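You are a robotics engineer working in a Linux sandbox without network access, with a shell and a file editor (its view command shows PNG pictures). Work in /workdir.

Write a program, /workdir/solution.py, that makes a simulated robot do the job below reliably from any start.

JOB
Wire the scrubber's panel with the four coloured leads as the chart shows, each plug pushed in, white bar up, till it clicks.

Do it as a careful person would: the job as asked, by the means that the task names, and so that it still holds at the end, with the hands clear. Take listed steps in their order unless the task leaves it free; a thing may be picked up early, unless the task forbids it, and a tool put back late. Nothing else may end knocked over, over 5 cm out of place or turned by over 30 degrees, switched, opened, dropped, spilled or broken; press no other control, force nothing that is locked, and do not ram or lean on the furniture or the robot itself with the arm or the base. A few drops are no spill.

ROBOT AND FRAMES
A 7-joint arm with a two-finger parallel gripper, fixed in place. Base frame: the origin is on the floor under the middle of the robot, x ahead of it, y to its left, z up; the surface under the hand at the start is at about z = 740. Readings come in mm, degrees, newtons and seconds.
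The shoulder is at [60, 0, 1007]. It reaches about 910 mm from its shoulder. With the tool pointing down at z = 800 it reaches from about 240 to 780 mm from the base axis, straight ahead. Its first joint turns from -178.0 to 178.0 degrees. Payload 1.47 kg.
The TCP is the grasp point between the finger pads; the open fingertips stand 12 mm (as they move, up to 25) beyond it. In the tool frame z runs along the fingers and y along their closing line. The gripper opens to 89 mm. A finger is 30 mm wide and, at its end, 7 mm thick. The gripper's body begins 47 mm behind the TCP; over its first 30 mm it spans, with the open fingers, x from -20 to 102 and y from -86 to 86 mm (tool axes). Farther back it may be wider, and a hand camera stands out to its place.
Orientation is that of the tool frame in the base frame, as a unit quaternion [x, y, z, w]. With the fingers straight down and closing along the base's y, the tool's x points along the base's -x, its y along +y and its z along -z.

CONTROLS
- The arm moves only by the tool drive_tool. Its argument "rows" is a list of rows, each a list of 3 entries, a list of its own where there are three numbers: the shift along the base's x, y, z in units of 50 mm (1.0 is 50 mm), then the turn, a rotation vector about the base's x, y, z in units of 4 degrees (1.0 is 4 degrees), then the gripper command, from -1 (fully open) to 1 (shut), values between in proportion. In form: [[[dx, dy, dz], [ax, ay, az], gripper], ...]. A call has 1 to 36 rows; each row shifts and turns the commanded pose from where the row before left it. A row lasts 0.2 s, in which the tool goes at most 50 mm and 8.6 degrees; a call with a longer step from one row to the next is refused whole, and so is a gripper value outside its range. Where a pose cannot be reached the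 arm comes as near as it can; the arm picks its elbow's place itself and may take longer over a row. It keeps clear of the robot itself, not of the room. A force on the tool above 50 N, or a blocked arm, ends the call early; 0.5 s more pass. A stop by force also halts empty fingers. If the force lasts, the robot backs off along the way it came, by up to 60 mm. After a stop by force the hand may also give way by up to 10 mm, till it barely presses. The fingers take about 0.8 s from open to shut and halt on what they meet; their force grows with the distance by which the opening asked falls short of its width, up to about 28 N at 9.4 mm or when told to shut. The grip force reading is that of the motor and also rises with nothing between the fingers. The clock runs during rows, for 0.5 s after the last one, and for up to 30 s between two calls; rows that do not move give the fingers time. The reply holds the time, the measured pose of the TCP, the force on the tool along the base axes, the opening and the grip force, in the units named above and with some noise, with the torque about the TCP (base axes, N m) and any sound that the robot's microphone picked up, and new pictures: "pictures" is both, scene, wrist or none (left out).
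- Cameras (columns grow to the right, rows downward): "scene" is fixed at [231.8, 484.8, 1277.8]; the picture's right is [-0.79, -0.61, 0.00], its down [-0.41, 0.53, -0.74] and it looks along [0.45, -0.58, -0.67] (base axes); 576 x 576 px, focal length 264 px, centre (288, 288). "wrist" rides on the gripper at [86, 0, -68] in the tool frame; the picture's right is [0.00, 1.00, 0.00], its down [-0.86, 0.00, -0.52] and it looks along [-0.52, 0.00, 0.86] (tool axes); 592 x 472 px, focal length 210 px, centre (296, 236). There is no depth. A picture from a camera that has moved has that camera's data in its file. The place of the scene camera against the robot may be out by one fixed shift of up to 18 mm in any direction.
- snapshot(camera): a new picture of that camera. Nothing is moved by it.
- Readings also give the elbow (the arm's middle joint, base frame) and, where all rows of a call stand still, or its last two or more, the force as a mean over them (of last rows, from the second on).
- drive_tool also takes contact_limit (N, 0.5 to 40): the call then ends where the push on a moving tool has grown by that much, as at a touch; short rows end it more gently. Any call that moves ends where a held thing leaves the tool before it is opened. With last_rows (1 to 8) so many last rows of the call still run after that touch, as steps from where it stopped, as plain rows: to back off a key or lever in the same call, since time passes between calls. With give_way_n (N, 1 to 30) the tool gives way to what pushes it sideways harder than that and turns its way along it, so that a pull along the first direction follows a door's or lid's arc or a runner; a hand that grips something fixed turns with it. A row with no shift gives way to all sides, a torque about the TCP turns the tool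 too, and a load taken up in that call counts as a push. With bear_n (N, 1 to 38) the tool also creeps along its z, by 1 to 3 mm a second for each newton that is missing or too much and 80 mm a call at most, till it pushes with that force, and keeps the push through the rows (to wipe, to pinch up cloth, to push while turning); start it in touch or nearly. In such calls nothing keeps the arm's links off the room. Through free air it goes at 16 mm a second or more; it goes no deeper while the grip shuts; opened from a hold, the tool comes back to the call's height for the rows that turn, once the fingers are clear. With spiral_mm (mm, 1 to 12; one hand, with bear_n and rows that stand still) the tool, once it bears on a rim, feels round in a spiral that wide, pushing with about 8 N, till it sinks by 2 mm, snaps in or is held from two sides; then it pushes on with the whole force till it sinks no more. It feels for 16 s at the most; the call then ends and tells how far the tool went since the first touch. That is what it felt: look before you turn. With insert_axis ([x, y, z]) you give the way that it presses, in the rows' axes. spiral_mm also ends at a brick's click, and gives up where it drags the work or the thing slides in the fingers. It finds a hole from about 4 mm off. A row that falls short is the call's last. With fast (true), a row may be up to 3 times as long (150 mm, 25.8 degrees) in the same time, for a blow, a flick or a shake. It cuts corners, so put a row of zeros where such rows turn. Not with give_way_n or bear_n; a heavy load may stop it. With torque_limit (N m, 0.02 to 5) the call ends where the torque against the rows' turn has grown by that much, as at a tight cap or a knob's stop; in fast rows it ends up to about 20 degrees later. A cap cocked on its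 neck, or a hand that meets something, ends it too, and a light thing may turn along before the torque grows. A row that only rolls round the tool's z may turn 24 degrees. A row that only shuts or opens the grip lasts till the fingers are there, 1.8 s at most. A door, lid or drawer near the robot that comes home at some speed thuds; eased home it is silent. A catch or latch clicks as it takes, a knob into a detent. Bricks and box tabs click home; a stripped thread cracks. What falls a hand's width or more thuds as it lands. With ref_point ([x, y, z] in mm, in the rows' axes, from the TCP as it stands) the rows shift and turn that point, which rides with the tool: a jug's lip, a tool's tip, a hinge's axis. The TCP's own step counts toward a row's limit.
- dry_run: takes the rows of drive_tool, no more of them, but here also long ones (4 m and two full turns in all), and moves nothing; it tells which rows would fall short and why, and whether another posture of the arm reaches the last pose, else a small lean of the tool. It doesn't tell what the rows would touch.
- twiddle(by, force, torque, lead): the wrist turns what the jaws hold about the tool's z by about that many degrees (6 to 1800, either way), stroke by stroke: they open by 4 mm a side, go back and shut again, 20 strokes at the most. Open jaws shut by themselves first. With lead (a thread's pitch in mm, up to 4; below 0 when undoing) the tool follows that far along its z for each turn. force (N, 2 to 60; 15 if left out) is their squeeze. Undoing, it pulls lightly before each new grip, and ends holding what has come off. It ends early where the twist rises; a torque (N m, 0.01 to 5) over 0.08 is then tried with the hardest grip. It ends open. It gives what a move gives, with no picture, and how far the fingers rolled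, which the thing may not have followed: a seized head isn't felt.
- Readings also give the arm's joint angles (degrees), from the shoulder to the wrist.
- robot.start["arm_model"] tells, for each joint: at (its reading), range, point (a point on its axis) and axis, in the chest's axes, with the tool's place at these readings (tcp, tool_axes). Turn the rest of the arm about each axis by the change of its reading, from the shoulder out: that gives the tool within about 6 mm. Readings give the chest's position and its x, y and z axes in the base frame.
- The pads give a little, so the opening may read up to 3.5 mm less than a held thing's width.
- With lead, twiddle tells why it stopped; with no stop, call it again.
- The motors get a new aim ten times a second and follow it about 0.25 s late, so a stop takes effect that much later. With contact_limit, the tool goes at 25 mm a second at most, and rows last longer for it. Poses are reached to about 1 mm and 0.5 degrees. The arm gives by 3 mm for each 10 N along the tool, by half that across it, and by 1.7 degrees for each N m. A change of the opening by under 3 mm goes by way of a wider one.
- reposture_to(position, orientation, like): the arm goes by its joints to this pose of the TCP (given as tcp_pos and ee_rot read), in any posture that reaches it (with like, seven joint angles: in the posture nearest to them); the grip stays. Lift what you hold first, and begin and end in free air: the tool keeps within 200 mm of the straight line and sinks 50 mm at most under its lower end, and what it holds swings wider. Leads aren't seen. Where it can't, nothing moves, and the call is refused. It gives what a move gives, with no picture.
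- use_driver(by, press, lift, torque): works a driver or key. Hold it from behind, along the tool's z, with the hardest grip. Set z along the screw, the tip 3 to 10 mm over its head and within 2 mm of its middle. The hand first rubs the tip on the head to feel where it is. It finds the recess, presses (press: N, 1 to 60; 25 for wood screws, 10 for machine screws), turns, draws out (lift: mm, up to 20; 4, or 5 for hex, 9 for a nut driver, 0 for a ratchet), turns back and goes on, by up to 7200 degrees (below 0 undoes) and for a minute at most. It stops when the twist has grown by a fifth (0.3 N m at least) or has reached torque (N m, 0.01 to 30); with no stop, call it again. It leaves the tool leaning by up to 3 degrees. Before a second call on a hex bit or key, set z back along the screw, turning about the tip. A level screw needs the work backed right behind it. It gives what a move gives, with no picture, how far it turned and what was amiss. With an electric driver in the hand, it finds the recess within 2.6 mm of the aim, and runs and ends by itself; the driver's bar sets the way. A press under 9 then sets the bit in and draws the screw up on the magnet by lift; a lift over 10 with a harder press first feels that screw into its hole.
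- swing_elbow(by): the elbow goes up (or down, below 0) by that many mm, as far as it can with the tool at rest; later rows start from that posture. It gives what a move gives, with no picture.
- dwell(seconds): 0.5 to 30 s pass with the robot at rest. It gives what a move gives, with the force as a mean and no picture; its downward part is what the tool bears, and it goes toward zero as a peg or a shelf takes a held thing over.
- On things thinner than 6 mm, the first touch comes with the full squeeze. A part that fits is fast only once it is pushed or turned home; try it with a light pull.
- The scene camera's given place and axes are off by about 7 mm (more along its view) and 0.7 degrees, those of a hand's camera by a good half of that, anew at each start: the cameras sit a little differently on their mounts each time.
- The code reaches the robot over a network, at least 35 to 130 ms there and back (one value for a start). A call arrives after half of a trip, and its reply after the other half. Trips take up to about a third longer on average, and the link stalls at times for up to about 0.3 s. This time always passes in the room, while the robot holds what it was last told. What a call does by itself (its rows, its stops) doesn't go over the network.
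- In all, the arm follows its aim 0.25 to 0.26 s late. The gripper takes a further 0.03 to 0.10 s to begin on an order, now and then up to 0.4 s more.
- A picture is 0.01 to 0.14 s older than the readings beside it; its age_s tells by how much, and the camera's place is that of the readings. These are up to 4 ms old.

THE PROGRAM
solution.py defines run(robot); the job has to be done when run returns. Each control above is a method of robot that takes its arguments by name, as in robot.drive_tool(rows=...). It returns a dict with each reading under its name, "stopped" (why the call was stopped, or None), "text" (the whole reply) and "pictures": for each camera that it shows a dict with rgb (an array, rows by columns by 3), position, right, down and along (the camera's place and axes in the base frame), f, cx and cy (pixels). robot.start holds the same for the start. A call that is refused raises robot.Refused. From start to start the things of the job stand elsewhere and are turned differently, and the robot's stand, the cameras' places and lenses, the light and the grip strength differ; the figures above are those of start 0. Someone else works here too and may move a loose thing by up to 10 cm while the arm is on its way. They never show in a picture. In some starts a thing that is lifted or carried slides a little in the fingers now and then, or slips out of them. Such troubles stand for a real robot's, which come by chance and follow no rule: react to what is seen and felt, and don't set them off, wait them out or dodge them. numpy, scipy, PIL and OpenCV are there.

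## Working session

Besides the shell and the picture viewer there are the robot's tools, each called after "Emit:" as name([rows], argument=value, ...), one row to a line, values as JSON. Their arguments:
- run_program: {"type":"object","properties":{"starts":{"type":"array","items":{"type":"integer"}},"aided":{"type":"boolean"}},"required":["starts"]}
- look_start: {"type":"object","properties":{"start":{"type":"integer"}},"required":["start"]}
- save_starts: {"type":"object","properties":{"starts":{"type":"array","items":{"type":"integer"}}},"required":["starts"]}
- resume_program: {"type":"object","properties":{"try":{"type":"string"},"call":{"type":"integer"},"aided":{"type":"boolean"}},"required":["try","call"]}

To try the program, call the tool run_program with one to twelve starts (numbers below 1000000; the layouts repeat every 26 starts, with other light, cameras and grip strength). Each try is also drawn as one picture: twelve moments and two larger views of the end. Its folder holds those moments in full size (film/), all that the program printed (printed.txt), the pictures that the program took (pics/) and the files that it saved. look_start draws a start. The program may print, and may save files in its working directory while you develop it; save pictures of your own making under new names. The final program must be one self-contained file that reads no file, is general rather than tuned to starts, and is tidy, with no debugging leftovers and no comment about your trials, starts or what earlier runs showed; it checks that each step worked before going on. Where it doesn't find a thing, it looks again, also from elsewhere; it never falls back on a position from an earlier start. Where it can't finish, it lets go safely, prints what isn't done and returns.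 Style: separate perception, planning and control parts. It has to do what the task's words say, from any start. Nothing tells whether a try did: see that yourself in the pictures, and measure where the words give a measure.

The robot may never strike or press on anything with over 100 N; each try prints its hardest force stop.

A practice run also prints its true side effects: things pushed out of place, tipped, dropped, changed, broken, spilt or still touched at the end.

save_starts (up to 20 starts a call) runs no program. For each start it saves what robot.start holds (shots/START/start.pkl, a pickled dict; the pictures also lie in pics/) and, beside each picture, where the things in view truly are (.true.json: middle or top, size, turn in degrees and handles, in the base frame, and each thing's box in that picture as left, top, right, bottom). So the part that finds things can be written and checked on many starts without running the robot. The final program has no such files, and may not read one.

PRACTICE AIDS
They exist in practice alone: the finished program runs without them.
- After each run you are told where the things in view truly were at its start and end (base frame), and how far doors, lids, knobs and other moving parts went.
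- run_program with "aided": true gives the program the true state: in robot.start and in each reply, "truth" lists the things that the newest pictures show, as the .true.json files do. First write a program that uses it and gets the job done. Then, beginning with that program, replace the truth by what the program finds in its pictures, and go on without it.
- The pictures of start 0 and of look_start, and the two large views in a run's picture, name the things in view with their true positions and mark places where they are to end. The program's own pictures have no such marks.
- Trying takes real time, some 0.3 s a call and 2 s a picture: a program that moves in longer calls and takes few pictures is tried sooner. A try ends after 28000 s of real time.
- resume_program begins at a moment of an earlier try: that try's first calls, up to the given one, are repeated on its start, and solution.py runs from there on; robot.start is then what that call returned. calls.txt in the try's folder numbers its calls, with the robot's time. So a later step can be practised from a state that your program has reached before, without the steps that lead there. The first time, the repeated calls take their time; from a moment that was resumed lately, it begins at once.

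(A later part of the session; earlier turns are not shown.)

```bash
cd /workdir && ls && wc -l src/* && cat src/a_model.py src/b_perception.py
```

```text
ba.py
base.py
build.sh
cal0.npy
cs.py
lg.sh
main.py
mont.py
panels.pkl
pics
pts0.npy
rect.py
rect2.py
rect3.py
rect4.py
runs
shots
solution.py
src
start0
t1.py
t2.py
tools.py
v
  111 src/a_model.py
  235 src/b_perception.py
  318 src/c_plugs.py
  259 src/d_planning.py
  306 src/e_control.py
 1229 total
"""Wires the scrubber's panel as its chart shows.

The file has four parts: the shapes of the things, perception, planning and control.
Lengths are in mm, angles in degrees, and a pose is a 4 x 4 matrix.

Panel frame: the origin is on the table under the middle of the sockets' fronts; x points into
the sockets, y to the left, z up.
Plug frame: the origin is the plug's middle; x points along its nose, z to its white bar.
"""
import itertools
from dataclasses import dataclass

import cv2
import numpy as np
from scipy.optimize import least_squares
from scipy.spatial.transform import Rotation

# ======================================================================================
# Shapes
# ======================================================================================

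TABLE_Z = 740.0
SHOULDER = np.array([60.0, 0.0, 1007.0])

SOCKET_NAMES = ("PUMP", "VALVE", "1", "2", "3", "4", "FLOAT", "HOURS")
SOCKET_Y = (290.0, 190.0, 75.0, 25.0, -25.0, -75.0, -190.0, -290.0)
SOCKET_Z = 40.0
LABEL_X = 14.0

# The leads' colours, as red, green and blue relative to the table's colour.
COLOURS = {
    "red": np.array([1.10, 0.37, 0.39]),
    "yellow": np.array([1.30, 1.15, 0.38]),
    "green": np.array([0.35, 0.90, 0.59]),
    "blue": np.array([0.33, 0.55, 1.20]),
}

PLUG_FRONT, PLUG_BACK, PLUG_TIP = 12.0, -14.0, 23.0
PLUG_HALF_WIDTH, PLUG_HALF_HEIGHT = 10.5, 8.0

FULL_GAP = 89.0
FINGER_HALF_WIDTH = 15.0


def pose(position=(0, 0, 0), yaw=0.0, pitch=0.0, roll=0.0):
    """A pose whose x axis is turned left by yaw and raised by pitch, then rolled about itself."""
    matrix = np.eye(4)
    matrix[:3, :3] = Rotation.from_euler("ZYX", [yaw, -pitch, roll], degrees=True).as_matrix()
    matrix[:3, 3] = position
    return matrix


def nudge(step):
    """The pose for a shift (first three numbers) and a rotation vector (last three)."""
    matrix = np.eye(4)
    matrix[:3, :3] = cv2.Rodrigues(np.radians(np.asarray(step[3:6], float)))[0]
    matrix[:3, 3] = step[:3]
    return matrix


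def shifted(frame, shift):
    moved = frame.copy()
    moved[:3, 3] += shift
    return moved


def inverse(frame):
    return np.linalg.inv(frame)


def transform(frame, points):
    return np.asarray(points, float) @ frame[:3, :3].T + frame[:3, 3]


def heading(frame):
    return np.degrees(np.arctan2(frame[1, 0], frame[0, 0]))


def wrap(angle):
    return (angle + 180.0) % 360.0 - 180.0


def corners(xs, ys, zs):
    return np.array(list(itertools.product(xs, ys, zs)), float)


def socket_pose(socket):
    """The pose of a plug that is home in this socket."""
    return pose([-PLUG_FRONT, SOCKET_Y[socket], SOCKET_Z])


# The hand frame is the tool frame turned over: its origin is the TCP, x points away from the
# camera and z from the fingertips up to the wrist. A level hand has its fingers straight down.
TOOL_IN_HAND = np.diag([-1.0, 1.0, -1.0, 1.0])


def finger_length(gap):
    """How far the fingertips stand below the TCP at this opening."""
    return float(np.interp(gap, [0, 22, 40, 65, FULL_GAP], [25.0, 25.0, 23.8, 19.5, 12.0]))


def finger_boxes(gap):
    """Boxes (x, y and z ranges, hand frame) around both fingers: tips, shanks and knuckles."""
    tip, inner = -finger_length(gap), gap / 2
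    left = [
        ((-15, 15), (inner, inner + 7), (tip, tip + 16)),
        ((-15, 15), (inner, inner + 14), (tip + 16, tip + 38)),
        ((-18, 18), (inner, inner + 24), (tip + 38, tip + 54)),
        ((-20, 20), (min(inner, 15), min(inner + 42, 86)), (tip + 54, tip + 66)),
    ]
    return left + [(xs, (-ys[1], -ys[0]), zs) for xs, ys, zs in left]


# ======================================================================================
# Perception
# ======================================================================================

class View:
    """A picture of the hand's camera, with the camera's pose in some frame."""

    def __init__(self, picture, gap):
        axes = np.stack([picture["right"], picture["down"], picture["along"]], axis=1)
        left, _, right = np.linalg.svd(axes)
        self.reported = np.eye(4)
        self.reported[:3, :3], self.reported[:3, 3] = left @ right, picture["position"]
        self.camera = self.reported
        self.focal = float(picture["f"])
        self.centre = np.array([picture["cx"], picture["cy"]]) - 0.5
        self.rgb = np.asarray(picture["rgb"], np.float32)
        self.grey = self.rgb.mean(axis=2)
        self.free = self._beside_hand(gap)
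        self.tint = self.leads = None

    def _beside_hand(self, gap):
        """Marks the pixels that the hand itself does not cover."""
        hand = pose([-86, 0, 68]) @ np.array(
            [[0, 0.857, 0.515, 0], [1, 0, 0, 0], [0, 0.515, -0.857, 0], [0, 0, 0, 1]])
        covered = np.zeros(self.grey.shape, np.uint8)
        for box in finger_boxes(gap) + [((-20, 20), (-86, 86), (42, 60))]:
            outline = self.project(corners(*box), hand).astype(np.int32)
            cv2.fillConvexPoly(covered, cv2.convexHull(outline), 1)
        covered[int(self.centre[1] + 0.75 * self.focal):] = 1
        return cv2.dilate(covered, np.ones((17, 17), np.uint8)) == 0

    def project(self, points, camera=None):
        camera = self.camera if camera is None else camera
        local = (points - camera[:3, 3]) @ camera[:3, :3]
        return local[..., :2] / np.maximum(local[..., 2:], 1e-3) * self.focal + self.centre

    def read(self, image, pixels):
        """The image's values at these pixels (a 2-D grid of them); zero outside the picture."""
        pixels = np.clip(pixels, -9, 9999).astype(np.float32)
        return cv2.remap(image.astype(np.float32), pixels, None, cv2.INTER_LINEAR)

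    def sees(self, pixels):
        return self.read(self.free, pixels) > 0.99

    def sort_colours(self, table_colour):
        """Sets the picture relative to the table's colour and marks each lead's pixels."""
        self.tint = self.rgb / table_colour.astype(np.float32)
        smooth = cv2.GaussianBlur(self.tint, (0, 0), 0.7)
        level = smooth.mean(axis=2)
        chroma = smooth - level[..., None]
        strength = np.linalg.norm(chroma, axis=2) + 1e-6
        self.leads = {}
        for name, colour in COLOURS.items():
            hue = colour - colour.mean()
            likeness = chroma @ (hue / np.linalg.norm(hue)).astype(np.float32) / strength
            vivid = strength > 0.5 * np.linalg.norm(hue) / colour.mean() * level
            self.leads[name] = (likeness > 0.94) & vivid & (strength > 0.11)


def plane_grid(xs, ys, z):
    """Points of a level plane, as rows (x) by columns (y) by 3."""
    x, y = np.meshgrid(xs, ys, indexing="ij")
    return np.stack([x, y, np.full_like(x, z)], axis=-1)


# ---- The panel -----------------------------------------------------------------------

def panel_pattern():
    """Points of the panel (x, y, z) that look light (+1) or dark (-1)."""
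    points = []
    for y in SOCKET_Y:
        points += [(7, y - 6, 52, 1), (7, y + 6, 52, 1), (0, y, 41, -1), (0, y, 30, 1)]
        if abs(y) < 100:
            points += [(LABEL_X, y + side, z, 1) for side in (-9, 9) for z in (63, 77)]
        else:
            points += [(LABEL_X, y + side, 77, 0.5) for side in (-25, 0, 25)]
    points += [(LABEL_X, y, z, -1) for y in range(-100, 101, 50) for z in (30, 52, 63, 77)]
    for y in range(-80, 81, 32):
        points += [(27, y, 88, 1), (42, y, 88, 1), (16, y, 88, -1), (55, y, 88, -1)]
    return np.array(points, float)


def search_panel(view, step=4.0, span=620.0):
    """Tries all places and turns around the camera. Returns the panel's rough pose and a score."""
    pattern = panel_pattern()
    border = int(320 / step)
    xs, ys = (view.camera[axis, 3] + np.arange(-span - 320, span + 320, step) for axis in (0, 1))
    shade = np.log(cv2.GaussianBlur(view.grey, (0, 0), 0.8) + 15)
    shade -= shade.mean()
    planes = {}
    for z in set(pattern[:, 2]):
        pixels = view.project(plane_grid(xs, ys, TABLE_Z + z))
        seen = view.sees(pixels).astype(np.float32)
        value = view.read(shade, pixels) * seen
        planes[z] = (seen, value, value * value)
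    rows, columns = len(xs) - 2 * border, len(ys) - 2 * border
    bearing = np.degrees(np.arctan2(view.camera[1, 2], view.camera[0, 2]))
    best = (-1.0, np.eye(4))
    for yaw in bearing + np.arange(-75, 76, 3):
        offsets = np.round(transform(pose(yaw=yaw), pattern[:, :3]) / step).astype(int) + border
        sums = {sign: np.zeros((3, rows, columns), np.float32) for sign in set(pattern[:, 3])}
        for (row, column, _), (_, _, z, sign) in zip(offsets, pattern):
            for total, plane in zip(sums[sign], planes[z]):
                total += plane[row:row + rows, column:column + columns]
        count, value, square = sum(sums.values())
        signs, product, _ = sum(sign * total for sign, total in sums.items())
        sign_square = sum(sign * sign * total[0] for sign, total in sums.items())
        count = count + 1e-3
        spread = (square - value ** 2 / count + 0.04 * count) * (sign_square - signs ** 2 / count)
        score = (product - signs * value / count) / np.sqrt(np.maximum(spread, 1e-3))
        score *= np.sqrt(count / len(pattern))
        row, column = np.unravel_index(score.argmax(), score.shape)
        if score[row, column] > best[0]:
            best = (score[row, column], pose([xs[row + border], ys[column + border], TABLE_Z], yaw))
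    return best[1], float(best[0])


def panel_edges():
    """Points on the rims of the labels and sockets, each with the way to its lighter side."""
    edges = []

    def rim(x, y, z, half_width, half_height, inward, across, upward):
        for side in (-1, 1):
            edges.extend((x, y + side * half_width, z + up, 0, -side * inward, 0) for up in upward)
            edges.extend((x, y + over, z + side * half_height, 0, 0, -side * inward) for over in across)

    for y in SOCKET_Y:
        if abs(y) < 100:
            rim(LABEL_X, y, 70, 13, 13, 1, (-8, -3, 3, 8), (-8, -3, 3, 8))
        else:
            rim(LABEL_X, y, 70, 37, 12, 1, (-30, -15, 0, 15, 30), ())
        rim(0, y, SOCKET_Z, 9, 6, -1, (-6, 6), (-3, 0, 3))
        edges.extend((0, y + over, SOCKET_Z - 12, 0, 0, 1) for over in (-9, 0, 9))
    edges = np.array(edges, float)
    return edges[:, :3], edges[:, 3:]


def match_edges(view, camera, reach):
    """Seeks each of the panel's edges within reach (mm) of where this camera pose puts it."""
    points, lighter = panel_edges()
    pixels = view.project(points, camera)
    along = view.project(points + np.cross(lighter, [1, 0, 0]), camera) - pixels
    along /= np.linalg.norm(along, axis=1, keepdims=True) + 1e-9
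    normal = along[:, ::-1] * [1, -1]
    scale = ((view.project(points + lighter, camera) - pixels) * normal).sum(axis=1)
    normal *= np.sign(scale)[:, None]
    offsets = np.arange(-10, 10.1, 0.25)
    line = pixels[:, None] + offsets[None, :, None] * normal[:, None]
    smooth = cv2.GaussianBlur(view.grey, (0, 0), 0.6)
    profile = sum(view.read(smooth, line + side * along[:, None]) for side in (-1, 0, 1)) / 3
    slope = np.zeros_like(profile)
    slope[:, 2:-2] = profile[:, 4:] - profile[:, :-4]
    near = np.abs(offsets) <= np.clip(reach * np.abs(scale), 1.5, 8)[:, None]
    peak = np.where(near, slope, -999).argmax(axis=1)
    before, top, after = (slope[np.arange(len(peak)), peak + k] for k in (-1, 0, 1))
    found = offsets[peak] + 0.125 * (before - after) / np.minimum(before - 2 * top + after, -1e-3)
    tried = view.sees(pixels[None])[0] & (np.abs(scale) > 0.35)
    good = tried & (top > 5) & (top >= before) & (top >= after)
    return points[good], (pixels + found[:, None] * normal)[good], normal[good], tried.sum()


@dataclass
class Calibration:
    panel: np.ndarray   # the panel's pose in the base frame
    mount: np.ndarray   # the camera's true pose relative to its reported one
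    agreement: float    # the share of the panel's edges that lie where these two put them

    def camera(self, view):
        return inverse(self.panel) @ view.reported @ self.mount


def calibrate(views, panel):
    """Fits the panel's pose and the error of the camera's mount to the edges in these views."""
    def model(x):
        return Calibration(panel @ pose(x[:3], x[3]), nudge(x[4:10]), 0.0)

    def misfit(x, matches):
        fit = model(x)
        errors = [((view.project(points, fit.camera(view)) - pixels) * normal).sum(axis=1) + x[10]
                  for view, (points, pixels, normal, _) in zip(views, matches)]
        height = fit.panel[2, 3] - TABLE_Z
        return np.concatenate(errors + [x[4:7] / 12, x[7:10] / 1.2, [height / 5, x[10]]])

    x = np.zeros(11)
    for reach in (9, 7, 5, 3, 2, 2):
        matches = [match_edges(view, model(x).camera(view), reach) for view in views]
        result = least_squares(misfit, x, args=(matches,), loss="cauchy", f_scale=0.2 * reach)
        x = result.x
    fit = model(x)
    fit.agreement = (np.abs(result.fun[:-8]) < 0.6).sum() / max(sum(m[3] for m in matches), 60)
    return fit


def table_colour(views):
    """The usual colour of the table in front of the panel."""
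    grid = plane_grid(np.arange(-220.0, -40, 6), np.arange(-320.0, 320, 6), 0)
    samples = [view.read(view.rgb, view.project(grid))[view.sees(view.project(grid))] for view in views]
    return np.median(np.concatenate(samples), axis=0)


# ---- The chart -----------------------------------------------------------------------

def read_chart(view):
    """Returns the colour for each socket, or None.

    Under the chart's row of terminals eight coloured wires begin, in the order of the sockets.
    Many lines are drawn across the picture; those that cross just these eight have a vote.
    """
    names = list(COLOURS)
    smooth = cv2.GaussianBlur(view.tint, (0, 0), 0.6)
    chroma = smooth - smooth.mean(axis=2, keepdims=True)
    ys, slopes = np.arange(400.0, -400, -1), np.arange(-0.2, 0.21, 0.02)
    votes = {}
    for height, slope in itertools.product(np.arange(130.0, 340, 3), slopes):
        zs = height + slope * ys
        line = np.stack([140 + 0.58 * zs, ys, zs], axis=-1)
        pixels = view.project(line[None])
        seen = view.sees(pixels)[0]
        if seen.sum() < 300:
            continue
        tint = view.read(chroma, pixels)[0][seen]
        tint -= np.median(tint, axis=0)
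        inked = np.concatenate([[0], np.linalg.norm(tint, axis=1) > 0.22, [0]]).astype(int)
        runs = np.flatnonzero(np.diff(inked)).reshape(-1, 2)
        if len(runs) != 8 or np.diff(runs).max() > 20:
            continue
        hues = np.array([colour - colour.mean() for colour in COLOURS.values()])
        hues /= np.linalg.norm(hues, axis=1, keepdims=True)
        order = tuple(names[(hues @ tint[a:b].mean(axis=0)).argmax()] for a, b in runs)
        if sorted(order[2:6]) == sorted(order[:2] + order[6:]) == sorted(names):
            votes[order] = votes.get(order, 0) + 1
    winner = max(votes, key=votes.get, default=None)
    return winner if winner and votes[winner] >= max(4, 0.9 * sum(votes.values())) else None
```

```bash
cd /workdir && cat src/c_plugs.py src/d_planning.py
```

```text
# ---- Plugs ---------------------------------------------------------------------------

def plug_parts():
    """The convex parts of a plug, each as its corner points."""
    back, front, wide, high, bevel = PLUG_BACK, PLUG_FRONT, PLUG_HALF_WIDTH, PLUG_HALF_HEIGHT, 1.2
    full = [(back, front), (-wide, wide), (-high, high)]
    inset = [(low + bevel, top - bevel) for low, top in full]
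    body = [corners(*(full[k] if k == axis else inset[k] for k in range(3))) for axis in range(3)]

    def rings(*sections):
        angles = np.arange(8) * np.pi / 4
        return np.array([(x, r * np.cos(a), r * np.sin(a)) for x, r in sections for a in angles])

    parts = {
        "body": np.concatenate(body),
        "nose": corners((front, PLUG_TIP), (-8.4, 8.4), (-5.4, 5.4)),
        "rib": corners((front, PLUG_TIP), (-2.5, 2.5), (5.0, 7.8)),
        "bar": corners((0.5, front), (-2.5, 2.5), (high + 0.2,)),
        "boot": rings((back, 4.8), (-23, 3.4)),
        "cable": rings((-23, 2.3), (-33, 2.3)),
    }
    for axis, side in itertools.product(range(3), (0, 1)):
        parts[axis, side] = corners(*((full[k][side],) if k == axis else full[k] for k in range(3)))
    return parts


PLUG_PARTS = plug_parts()


class Patch:
    """The piece of a picture around one plug, to be compared with drawings of a plug."""

    # What the layers of a drawing are expected to hold of the lead's colour and of grey:
    # background, the body's three faces in sight, bar, black parts, cable.
    EXPECTED = np.array([[0, 0.85], [0.8, 0], [0.8, 0], [0.8, 0], [0, 1.3], [0, 0.3], [0.85, 0]])
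    FIRMNESS = np.array([0.3, 0.02, 0.02, 0.02, 0.2, 1.0, 0.05])

    def __init__(self, view, colour, middle, radius=36.0, in_hand=False):
        self.view, self.in_hand = view, in_hand
        ball = middle + radius * corners(*[(-0.62, 0.62)] * 3)
        outline = view.project(np.concatenate([ball, middle + radius * np.r_[np.eye(3), -np.eye(3)]]))
        inside = np.zeros(view.grey.shape, np.uint8)
        cv2.fillConvexPoly(inside, cv2.convexHull(np.clip(outline, -999, 1999).astype(np.int32)), 1)
        stride = max(1, int(np.sqrt(inside.sum() / 1500)))
        foreign = sum(mask for name, mask in view.leads.items() if name != colour).astype(np.uint8)
        usable = (inside > 0) & (cv2.dilate(foreign, np.ones((5, 5), np.uint8)) == 0)
        rows, columns = np.nonzero((usable if in_hand else usable & view.free)[::stride, ::stride])
        self.pixels = np.stack([columns, rows], axis=1) * float(stride)
        smooth = cv2.GaussianBlur(view.tint, (0, 0), 0.5 * stride)[::stride, ::stride]
        basis = np.stack([COLOURS[colour], np.ones(3)])
        self.content = smooth[rows, columns] @ np.linalg.pinv(basis)
        self.blur = 0.55 * np.hypot(0.8, 0.5 * stride)
        self.area = max(len(rows), 1)

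    def _cover(self, outline):
        hull = cv2.convexHull(outline.astype(np.float32))[:, 0].astype(float)
        if len(hull) < 3:
            return np.zeros(len(self.pixels))
        normal = (np.roll(hull, -1, axis=0) - hull)[:, ::-1] * [1, -1]
        normal /= np.linalg.norm(normal, axis=1, keepdims=True)
        outside = (normal @ self.pixels.T - (hull * normal).sum(axis=1)[:, None]).max(axis=0)
        return 0.5 - 0.5 * np.tanh(outside / (2 * self.blur))

    def draw(self, plug):
        """How much of each pixel each layer covers, with the plug at this pose."""
        camera = inverse(plug) @ self.view.camera
        eye = camera[:3, 3]

        def cover(part):
            return self._cover(self.view.project(PLUG_PARTS[part], camera))

        layers = np.zeros((len(self.EXPECTED), len(self.pixels)))
        layers[0] = 1

        def paint(layer, share):
            layers[:] *= 1 - share
            layers[layer] += share

        def paint_end(front):
            if front:
                paint(5, np.maximum(cover("nose"), cover("rib")))
            else:
                paint(6, cover("cable"))
                paint(5, cover("boot"))

        in_front = {True: eye[0] > PLUG_FRONT, False: eye[0] < PLUG_BACK}
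        for front in (True, False):
            if not in_front[front]:
                paint_end(front)
        shown = [in_front[True] or in_front[False], abs(eye[1]) > PLUG_HALF_WIDTH,
                 abs(eye[2]) > PLUG_HALF_HEIGHT]
        faces = np.array([(cover((axis, int(eye[axis] > 0))) + 1e-4) * shown[axis] for axis in range(3)])
        body = cover("body")
        layers *= 1 - body
        layers[1:4] += body * faces / (faces.sum(axis=0) + 1e-9)
        if eye[2] > PLUG_HALF_HEIGHT:
            paint(4, cover("bar"))
        for front in (True, False):
            if in_front[front]:
                paint_end(front)
        return layers

    def misfit(self, plug):
        """The difference between the picture and the best shading of a plug at this pose."""
        layers = self.draw(plug)
        firmness = self.FIRMNESS * self.area * (0.002 if self.in_hand else 0.04)
        system = layers @ layers.T + np.diag(firmness)
        change = np.linalg.solve(system, layers @ (self.content - layers.T @ self.EXPECTED))
        errors = np.concatenate([layers.T @ (self.EXPECTED + change) - self.content,
                                 np.sqrt(firmness)[:, None] * change])
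        errors *= [1.0, 0.05 if self.in_hand else 0.6]
        return (errors / np.sqrt(1 + np.abs(errors) / 0.3)).ravel()

    def blank_cost(self):
        """What is left unexplained if there is no plug at all."""
        errors = (self.content - [0, np.median(self.content[:, 1])]) * [1.0, 0.6]
        return (errors ** 2 / (1 + np.abs(errors) / 0.3)).sum()


def refine_plug(patches, start, freedom, rounds=8):
    """Adjusts a plug's pose to the patches. Returns the pose and what is left unexplained.

    freedom tells how far each of the six ways to move (in the plug's frame) may plausibly go.
    """
    free = np.flatnonzero(freedom)
    stiffness = 0.35 / np.asarray(freedom, float)[free]
    probe = np.array([0.2, 0.2, 0.2, 0.8, 0.8, 0.8])[free]

    def place(x):
        step = np.zeros(6)
        step[free] = x
        return start @ nudge(step)

    def misfit(x):
        return np.concatenate([patch.misfit(place(x)) for patch in patches] + [stiffness * x])

    x = np.zeros(len(free))
    errors = misfit(x)
    for _ in range(rounds):
        slopes = np.stack([(misfit(x + step) - errors) / step.sum() for step in np.diag(probe)], axis=1)
        step = -np.linalg.lstsq(slopes, errors, rcond=None)[0]
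        trials = [(x + gain * step, misfit(x + gain * step)) for gain in (1.0, 2.0)]
        better = min(trials, key=lambda trial: trial[1] @ trial[1])
        if better[1] @ better[1] > 0.9995 * (errors @ errors):
            break
        x, errors = better
    return place(x), float(errors @ errors)


@dataclass
class Plug:
    colour: str
    pose: np.ndarray
    match: float        # the share of the picture's contrast there that a plug explains

    @property
    def place(self):
        return self.pose[:3, 3]

    @property
    def roll(self):
        return np.degrees(np.arctan2(self.pose[2, 1], self.pose[2, 2]))

    @property
    def pitch(self):
        return np.degrees(np.arcsin(self.pose[2, 0]))


def patches_of(views, colour, middle):
    """The patches of those views that show this spot, the best first."""
    near = middle + corners((-14, 14), (-14, 14), (0,))
    views = [view for view in views if view.sees(view.project(near)[None]).all()]
    views.sort(key=lambda view: np.linalg.norm(view.camera[:3, 3] - middle))
    return [patch for patch in (Patch(view, colour, middle) for view in views[:3]) if patch.area > 100]


def measure_plug(views, colour, middle):
    """Fits a plug, lying any way up, to what the views show around this spot."""
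    patches = patches_of(views, colour, middle)
    if not patches:
        return None
    guesses = []
    for roll in (0, 90, -90, 180):
        height = PLUG_HALF_WIDTH if abs(roll) == 90 else PLUG_HALF_HEIGHT
        poses = [pose([*middle[:2], max(height, middle[2])], yaw, 0, roll) for yaw in range(0, 360, 20)]
        start = min(poses, key=lambda guess: (patches[0].misfit(guess) ** 2).sum())
        guesses += [start] if roll else [start, start @ pose(yaw=180)]
    loose = [15, 15, 15, 40, 40, 40] if len(patches) > 1 else [15, 15, 1, 5, 5, 40]
    rough = [refine_plug(patches[:2], guess, loose, rounds=3) for guess in guesses]
    rough.sort(key=lambda fit: fit[1])
    close = [fit[0] for fit in rough[:3] if fit[1] < 1.3 * rough[0][1]]
    best, cost = min((refine_plug(patches, guess, loose) for guess in close), key=lambda fit: fit[1])
    return Plug(colour, best, 1 - cost / sum(patch.blank_cost() for patch in patches))


def coloured_spots(views, colour, seated):
    """Places on the table where this colour is as thick as a plug, the plainest first."""
    step = 2.0
    xs, ys = np.arange(-480, 24, step), np.arange(-720, 720, step)
    grid = plane_grid(xs, ys, PLUG_HALF_HEIGHT)
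    disc = cv2.getStructuringElement(cv2.MORPH_ELLIPSE, (11, 11)).astype(np.float32)
    total, weight = np.zeros(grid.shape[:2]), np.zeros(grid.shape[:2])
    for view in views:
        free = view.free.astype(np.uint8)
        for socket in seated:
            outline = view.project(transform(socket_pose(socket), 1.25 * PLUG_PARTS["body"]))
            cv2.fillConvexPoly(free, cv2.convexHull(np.clip(outline, -999, 1999).astype(np.int32)), 0)
        pixels = view.project(grid)
        nearness = (200 / np.linalg.norm(grid - view.camera[:3, 3], axis=2)) ** 6
        nearness *= cv2.filter2D(view.read(free, pixels), -1, disc / disc.sum()) > 0.7
        ink = view.read(view.leads[colour] & (free > 0), pixels)
        total += nearness * cv2.filter2D(ink, -1, disc / disc.sum())
        weight += nearness
    thickness = cv2.GaussianBlur(total / (weight + 1e-4), (0, 0), 2.0)
    spots = []
    while thickness.max() > 0.36 and len(spots) < 5:
        row, column = np.unravel_index(thickness.argmax(), thickness.shape)
        spots.append(grid[row, column])
        cv2.circle(thickness, (int(column), int(row)), 10, 0, -1)
    return spots


def find_plugs(views, colour, count, seated):
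    """Up to count loose plugs of this colour."""
    found = []
    for spot in coloured_spots(views, colour, seated):
        plug = measure_plug(views, colour, spot)
        if plug and plug.match > 0.5 and all(np.linalg.norm(plug.place - other.place) > 15 for other in found):
            found.append(plug)
        if sum(other.match > 0.7 for other in found) >= count:
            break
    return sorted(found, key=lambda plug: -plug.match)[:count]


def measure_held(view, colour, hand, expected):
    """The pose, in the hand's frame, of the plug between the fingers; None if there is none.

    One picture tells the plug's bearing and pitch well but not its distance, so along the line
    of sight the plug is put as near as can be to where it is expected.
    """
    patch = Patch(view, colour, transform(hand, expected[:3, 3]), radius=30.0, in_hand=True)
    if (patch.content[:, 0] > 0.25).mean() < 0.04:
        return None
    starts = [hand @ expected @ pose([x, 0, z]) for x, z in ((0, 0), (4, 3), (-4, -4))]
    fits = [refine_plug([patch], start, [15, 1, 15, 0, 40, 0]) for start in starts]
    held = inverse(hand) @ min(fits, key=lambda fit: fit[1])[0]
    sight = held[:3, 3] - transform(inverse(hand), view.camera[:3, 3])
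    sight /= np.linalg.norm(sight)
    log("   held raw", held[:3, 3].round(2), "depth", round(sight @ (expected[:3, 3] - held[:3, 3]), 2))
    return shifted(held, sight * (sight @ (expected[:3, 3] - held[:3, 3])))


# ---- What lies on the table ----------------------------------------------------------

class HeightMap:
    """Heights above the table in front of the panel, in cells of 2 mm."""

    XS, YS = np.arange(-420.0, 120, 2), np.arange(-720.0, 720, 2)

    def __init__(self, heights=None):
        self.heights = np.zeros((len(self.XS), len(self.YS)), np.float32) if heights is None else heights

    def cells(self, points):
        return (np.asarray(points)[..., :2] - [self.XS[0], self.YS[0]]) / 2

    def at(self, points):
        cells = np.round(self.cells(points)).astype(int)
        return self.heights[np.clip(cells[..., 0], 0, len(self.XS) - 1),
                            np.clip(cells[..., 1], 0, len(self.YS) - 1)]

    def outline(self, points):
        mask = np.zeros(self.heights.shape, np.uint8)
        hull = cv2.convexHull(np.round(self.cells(points)[:, ::-1] * 16).astype(np.int32))
        return cv2.fillConvexPoly(mask, hull, 1, shift=4) > 0

    def add(self, points):
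        """Adds a convex solid, given by its corners, with all that is under it."""
        inside = self.outline(points)
        self.heights[inside] = np.maximum(self.heights[inside], points[:, 2].max())


def map_leads(views):
    """Where each lead lies and how high: a place is taken where all views agree on its colour."""
    levels = np.arange(-9.0, 58, 3)
    names = list(COLOURS)
    codes = []
    for view in views:
        code = np.where(view.free, 1, 0).astype(np.uint8)
        for grow in (3, 1):
            for index, name in enumerate(names):
                mask = cv2.dilate(view.leads[name].astype(np.uint8), np.ones((grow, grow), np.uint8))
                code[(mask > 0) & view.free] = 2 + index
        codes.append(code)
    xs = HeightMap.XS[HeightMap.XS < 10]
    count, moment = np.zeros((2, len(names), len(xs), len(HeightMap.YS)), np.float32)
    lone = np.zeros(count.shape, bool)
    for level in levels:
        grid = plane_grid(xs, HeightMap.YS, level).astype(np.float32)
        seen = []
        for view, code in zip(views, codes):
            pixels = np.clip(view.project(grid), -9, 9999).astype(np.float32)
            near = np.abs(HeightMap.YS - view.camera[1, 3]) < 1.3 * view.camera[2, 3]
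            seen.append(cv2.remap(code, pixels, None, cv2.INTER_NEAREST) * near)
        seen = np.array(seen)
        empty = (seen == 1).any(axis=0)
        for index in range(len(names)):
            votes = (seen == 2 + index).sum(axis=0) * ~empty
            count[index] += votes > 1
            moment[index] += (votes > 1) * level
            if level == 3:
                lone[index] = votes == 1
    middle = np.where(count > 0, moment / np.maximum(count, 1), np.where(lone, 2.0, -9.0))
    maps = {name: HeightMap() for name in names}
    for name, height in zip(names, middle):
        maps[name].heights[:len(xs)] = np.where(height > -4, np.maximum(height + 2, 4), 0)
    return maps


# ======================================================================================
# Planning
# ======================================================================================

CARRY_Z = 74.0          # a carried plug passes over those that are already in
SAFE_Z = 150.0          # at this height the hand passes over the whole panel
LEAD_SPAN = 300.0       # how far apart a lead's plugs may be without a pull on its cable


class Reach:
    """What the arm can reach.

    The last joint's stop lies just where the camera faces the robot, so the wrist is always
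    wound to one side (+1 or -1) of it, and gets only a little past the stop by swinging the elbow.
    """

    UPPER_ARM, FOREARM, FOREARM_KINK, WRIST_OFFSET, WRIST_TO_TCP = 297.7, 351.2, 12.75, 76.0, 247.0

    def __init__(self, panel):
        self.panel = panel

    def slack(self, hand, side):
        """Positive if the arm reaches this pose with room to spare; in about degrees."""
        hand = self.panel @ hand
        turns = -side * np.radians(np.arange(8.0, 150, 6))
        outward = np.outer(np.cos(turns), hand[:3, 0]) + np.outer(np.sin(turns), hand[:3, 1])
        arm = hand[:3, 3] + self.WRIST_TO_TCP * hand[:3, 2] - self.WRIST_OFFSET * outward - SHOULDER
        length = np.linalg.norm(arm, axis=1)
        cosine = (self.FOREARM ** 2 + length ** 2 - self.UPPER_ARM ** 2) / (2 * self.FOREARM * length)
        swing = np.degrees(np.arccos(np.clip(cosine, -1, 1))) + self.FOREARM_KINK
        across = (np.cross(outward, hand[:3, 2]) * arm).sum(axis=1)
        needed = np.abs(np.degrees(np.arctan2(across, (outward * arm).sum(axis=1))))
        return np.minimum.reduce([0.82 * swing - needed, (638 - length) / 2, (length - 200) / 2]).max()

    def best_side(self, hands):
        """The side that serves all these poses best, and its slack."""
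        return max(((side, min(self.slack(hand, side) for hand in hands)) for side in (1, -1)),
                   key=lambda choice: choice[1])

    def bearing(self, place):
        """The direction from the shoulder to this place."""
        offset = place - transform(inverse(self.panel), SHOULDER)
        return np.degrees(np.arctan2(offset[1], offset[0]))

    def viewpoint(self, camera, side, yaw=0.0, pitch=0.0):
        """A pose of the hand that puts the camera here, turned as nearly as it can be as asked."""
        toward = np.sign(wrap(self.bearing(camera) + 30 * side - yaw))
        choices = [(turn + 2 * lean, pose(camera, yaw + toward * turn, pitch + lean) @ pose([86, 0, -68]))
                   for turn in range(0, 91, 6) for lean in range(0, 31, 6)]
        return min(choices, key=lambda c: c[0] + 30 * max(0, 2 - self.slack(c[1], side)))[1]


def hand_underside(gap):
    """Points all over the undersides of the hand's parts."""
    body = [((-22, 22), (-gap / 2 - 50, gap / 2 + 50), (42, 0)), ((-104, -20), (-28, 28), (46, 0)),
            ((-60, 60), (-50, 50), (85, 0))]
    points = []
    for index, ((x0, x1), (y0, y1), (z, _)) in enumerate(finger_boxes(gap) + body):
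        step = 2.5 if z < -10 else 6.0
        xs, ys = (np.linspace(a, b, int((b - a) / step) + 2) for a, b in ((x0, x1), (y0, y1)))
        points.append(plane_grid(xs, ys, z).reshape(-1, 3))
    return np.concatenate(points)


def plug_outline(plug, margin=0.0):
    """Corner points around a plug's body, and around its whole length."""
    wide, high = PLUG_HALF_WIDTH + margin, PLUG_HALF_HEIGHT
    return transform(plug, np.concatenate([
        corners((PLUG_BACK - margin, PLUG_TIP + margin), (-wide, wide), (-high, high)),
        corners((-23 - margin,), (-3 - margin, 3 + margin), (0,))]))


class Table:
    """What stands and lies in the hand's way."""

    def __init__(self, leads, plugs, seated):
        self.leads, self.plugs, self.seated = leads, plugs, seated
        self.fixed = HeightMap()
        self.fixed.add(corners((1, 120), (-344, 344), (7,)))
        self.fixed.add(corners((LABEL_X - 3, 120), (-333, 333), (92,)))
        self.fixed.add(corners((48, 120), (-333, 333), (125,)))
        for socket, y in enumerate(SOCKET_Y):
            self.fixed.add(corners((-1, LABEL_X), (y - 17, y + 17), (SOCKET_Z + 15,)))
            if socket in seated:
                self.fixed.add(plug_outline(socket_pose(socket), 2))

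    def without(self, plug):
        """The solid things and the cables, this plug and the start of its cable left out."""
        solid = HeightMap(self.fixed.heights.copy())
        own = self.leads[plug.colour].heights.copy()
        own[solid.outline(plug_outline(plug.pose, 6))] = 0
        own[solid.outline(transform(plug.pose, corners((-36, -20), (-7, 7), (0,))))] = 0
        others = [lead.heights for colour, lead in self.leads.items() if colour != plug.colour]
        for other in self.plugs:
            if other is not plug:
                solid.add(plug_outline(other.pose, 0.5))
        return solid, HeightMap(np.maximum.reduce(others + [own]))


@dataclass
class Grasp:
    plug: Plug
    hand: np.ndarray
    gap: float          # the opening with which the fingers come down
    cost: float
    proper: bool        # whether the plug can be pushed in with this grasp

    @property
    def held(self):
        """The plug's pose in the hand once the fingers have squared it."""
        held = inverse(self.hand) @ self.plug.pose
        forward = held[:3, 0] * [1, 0, 1] / np.hypot(held[0, 0], held[2, 0])
        across = np.array([0.0, 1.0, 0.0])
        side = np.abs(held[1, 1:3]).argmax()
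        across *= np.sign(held[1, 1 + side])
        axes = [forward, across, np.cross(forward, across)] if side == 0 else \
               [forward, np.cross(across, forward), across]
        held[:3, :3], held[1, 3] = np.stack(axes, axis=1), 0
        return held


def hand_at(place, yaw, lean, tip_height, front, roll=0.0):
    """The hand whose shut fingers end this high, with their front corner this far past a place."""
    hand = pose([0, 0, 0], yaw, lean, roll)
    tips = transform(hand, corners((-FINGER_HALF_WIDTH, FINGER_HALF_WIDTH), (-16, 16), (-25,)))
    ahead = pose(yaw=yaw)[:3, 0]
    sideways = pose(yaw=yaw)[:3, 1]
    shift = ahead * (front - (tips @ ahead).max()) - sideways * (transform(hand, [0, 0, -20]) @ sideways)
    return shifted(hand, shift + [place[0], place[1], tip_height - tips[:, 2].min()])


def grasps(plug, table):
    """The ways to take this plug that hit nothing solid, the best first."""
    solid, cables = table.without(plug)
    upright = abs(plug.roll) < 25 and abs(plug.pitch) < 15
    width = 16.0 if 45 < abs(plug.roll) < 135 else 22.0
    floor = max(0.0, plug.place[2] - (PLUG_HALF_WIDTH if width == 16 else PLUG_HALF_HEIGHT) - 1)
    found = []
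    for room, room_cost in ((14, 0), (9, 1), (5, 4)):
        gap = width + room
        underside = hand_underside(gap)
        between = plane_grid(np.linspace(-15, 15, 13), np.linspace(-gap / 2, gap / 2, 13), -25.0).reshape(-1, 3)
        for back, lean, (front, front_cost), (tip, tip_cost) in itertools.product(
                (0, 180), (0, 8, 14, 20), ((9.5, 0), (5, 1.5), (0, 4), (-6, 8), (18, 3), (28, 8)),
                ((1.5, 0), (6.0, 2))):
            if (back and lean) or (lean > 10 and (tip > 2 or front < 5)):
                continue
            hand = hand_at(plug.place, heading(plug.pose) + back, lean, floor + tip, front + 2 * bool(back))
            points = transform(hand, underside)
            if (solid.at(points) > points[:, 2]).any():
                continue
            points = np.concatenate([points, transform(hand, between)])
            snags = np.clip((cables.at(points) - points[:, 2] - 1) / 4, 0, 1).sum()
            proper = upright and not back and 0 <= front < 10
            found.append(Grasp(plug, hand, gap, room_cost + front_cost + tip_cost + 0.1 * lean + 0.6 * snags, proper))
    return sorted(found, key=lambda grasp: grasp.cost)


@dataclass
class Step:
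    """One thing to do: take a plug, and put it into a socket or lay it down elsewhere."""
    grasp: Grasp
    side: int
    cost: float
    socket: int = None
    release: np.ndarray = None


def plan_insertion(options, socket, reach):
    """The best of these grasps with which the arm also reaches the socket."""
    steps = []
    for grasp in options:
        if grasp.proper and (not steps or grasp.cost < min(step.cost for step in steps)):
            home = socket_pose(socket) @ inverse(grasp.held)
            hands = [grasp.hand, shifted(grasp.hand, [0, 0, 70]), shifted(home, [5, 0, 0]),
                     shifted(home, [-50, 0, 40])]
            side, slack = reach.best_side(hands)
            if slack > 0:
                steps.append(Step(grasp, side, grasp.cost + 0.3 * max(0, 6 - slack), socket))
    return min(steps, key=lambda step: step.cost, default=None)


def plan_laying(options, socket, partner, table, reach):
    """A way to lay the plug down at a free place from which it can be put into its socket."""
    if not options:
        return None
    plug = options[0].plug
    solid, cables = table.without(plug)
    patch = plane_grid(np.arange(-30.0, 31, 3), np.arange(-30.0, 31, 3), 0).reshape(-1, 3)
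    places = []
    for x, y, yaw in itertools.product(range(-220, -69, 25), range(-150, 151, 25), range(-45, 46, 15)):
        spot = pose([x, SOCKET_Y[socket] + y, PLUG_HALF_HEIGHT], yaw)
        points = transform(spot, patch)
        if solid.at(points).any():
            continue
        cost = 0.05 * (cables.at(points) > 0).sum() + 0.015 * np.linalg.norm(spot[:3, 3] - plug.place)
        cost += 0.03 * abs(yaw) + 0.1 * max(0, np.linalg.norm(spot[:3, 3] - partner) - LEAD_SPAN + 60)
        places.append((cost, spot))
    places.sort(key=lambda place: place[0])
    usable = []
    for cost, spot in places[:150]:
        again = [Grasp(Plug(plug.colour, spot, 1), hand_at(spot[:3, 3], heading(spot), lean, 1.5, 9.5), 36, 0, True)
                 for lean in (0, 14, 20)]
        onward = plan_insertion(again, socket, reach)
        if onward:
            usable.append((cost + 2 * onward.cost, spot))
        if len(usable) == 40:
            break
    steps = []
    for grasp in options:
        if steps and grasp.cost > min(step.cost for step in steps):
            break
        start = [grasp.hand, shifted(grasp.hand, [0, 0, 70])]
        if reach.best_side(start)[1] <= 0:
            continue
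        for cost, spot in usable:
            release = shifted(spot @ inverse(grasp.held), [0, 0, 1.5])
            side, slack = reach.best_side(start + [release])
            if slack > 0:
                steps.append(Step(grasp, side, grasp.cost + cost, release=release))
    return min(steps, key=lambda step: step.cost, default=None)


def pair_up(plugs, wiring, seated):
    """Gives each loose plug its socket, left to left, and the place of its lead's other end."""
    pairs = []
    for colour in COLOURS:
        sockets = [socket for socket, wanted in enumerate(wiring) if wanted == colour]
        empty = [socket for socket in sockets if socket not in seated]
        loose = sorted((plug for plug in plugs if plug.colour == colour), key=lambda plug: -plug.place[1])
        if len(loose) == len(empty) == 2:
            pairs += [(loose[0], empty[0], loose[1].place), (loose[1], empty[1], loose[0].place)]
        elif loose and empty:
            socket = min(empty, key=lambda socket: abs(SOCKET_Y[socket] - loose[0].place[1]))
            pairs.append((loose[0], socket, socket_pose(sum(sockets) - socket)[:3, 3]))
    return pairs


def plan_step(table, wiring, reach, setbacks):
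    """The most promising thing to do next, or None."""
    pairs = pair_up(table.plugs, wiring, table.seated)
    options = [grasps(plug, table) for plug, _, _ in pairs]
    steps = []
    for (plug, socket, partner), ways in zip(pairs, options):
        step = plan_insertion(ways, socket, reach)
        if step:
            drag = np.linalg.norm(socket_pose(socket)[:3, 3] - partner) - LEAD_SPAN + 50
            step.cost += 0.05 * max(0, drag) + 0.02 * (-plug.place[0]) + 6 * setbacks[socket]
            steps.append(step)
    if not any(step.grasp.cost < 12 for step in steps):
        for (plug, socket, partner), ways in zip(pairs, options):
            step = plan_laying(ways, socket, partner, table, reach)
            if step:
                step.cost += 10
                steps.append(step)
    log("   options", [(s.grasp.plug.colour, s.socket, round(float(s.grasp.cost), 1), round(float(s.cost), 1)) for s in steps])
    return min(steps, key=lambda step: step.cost, default=None)
```

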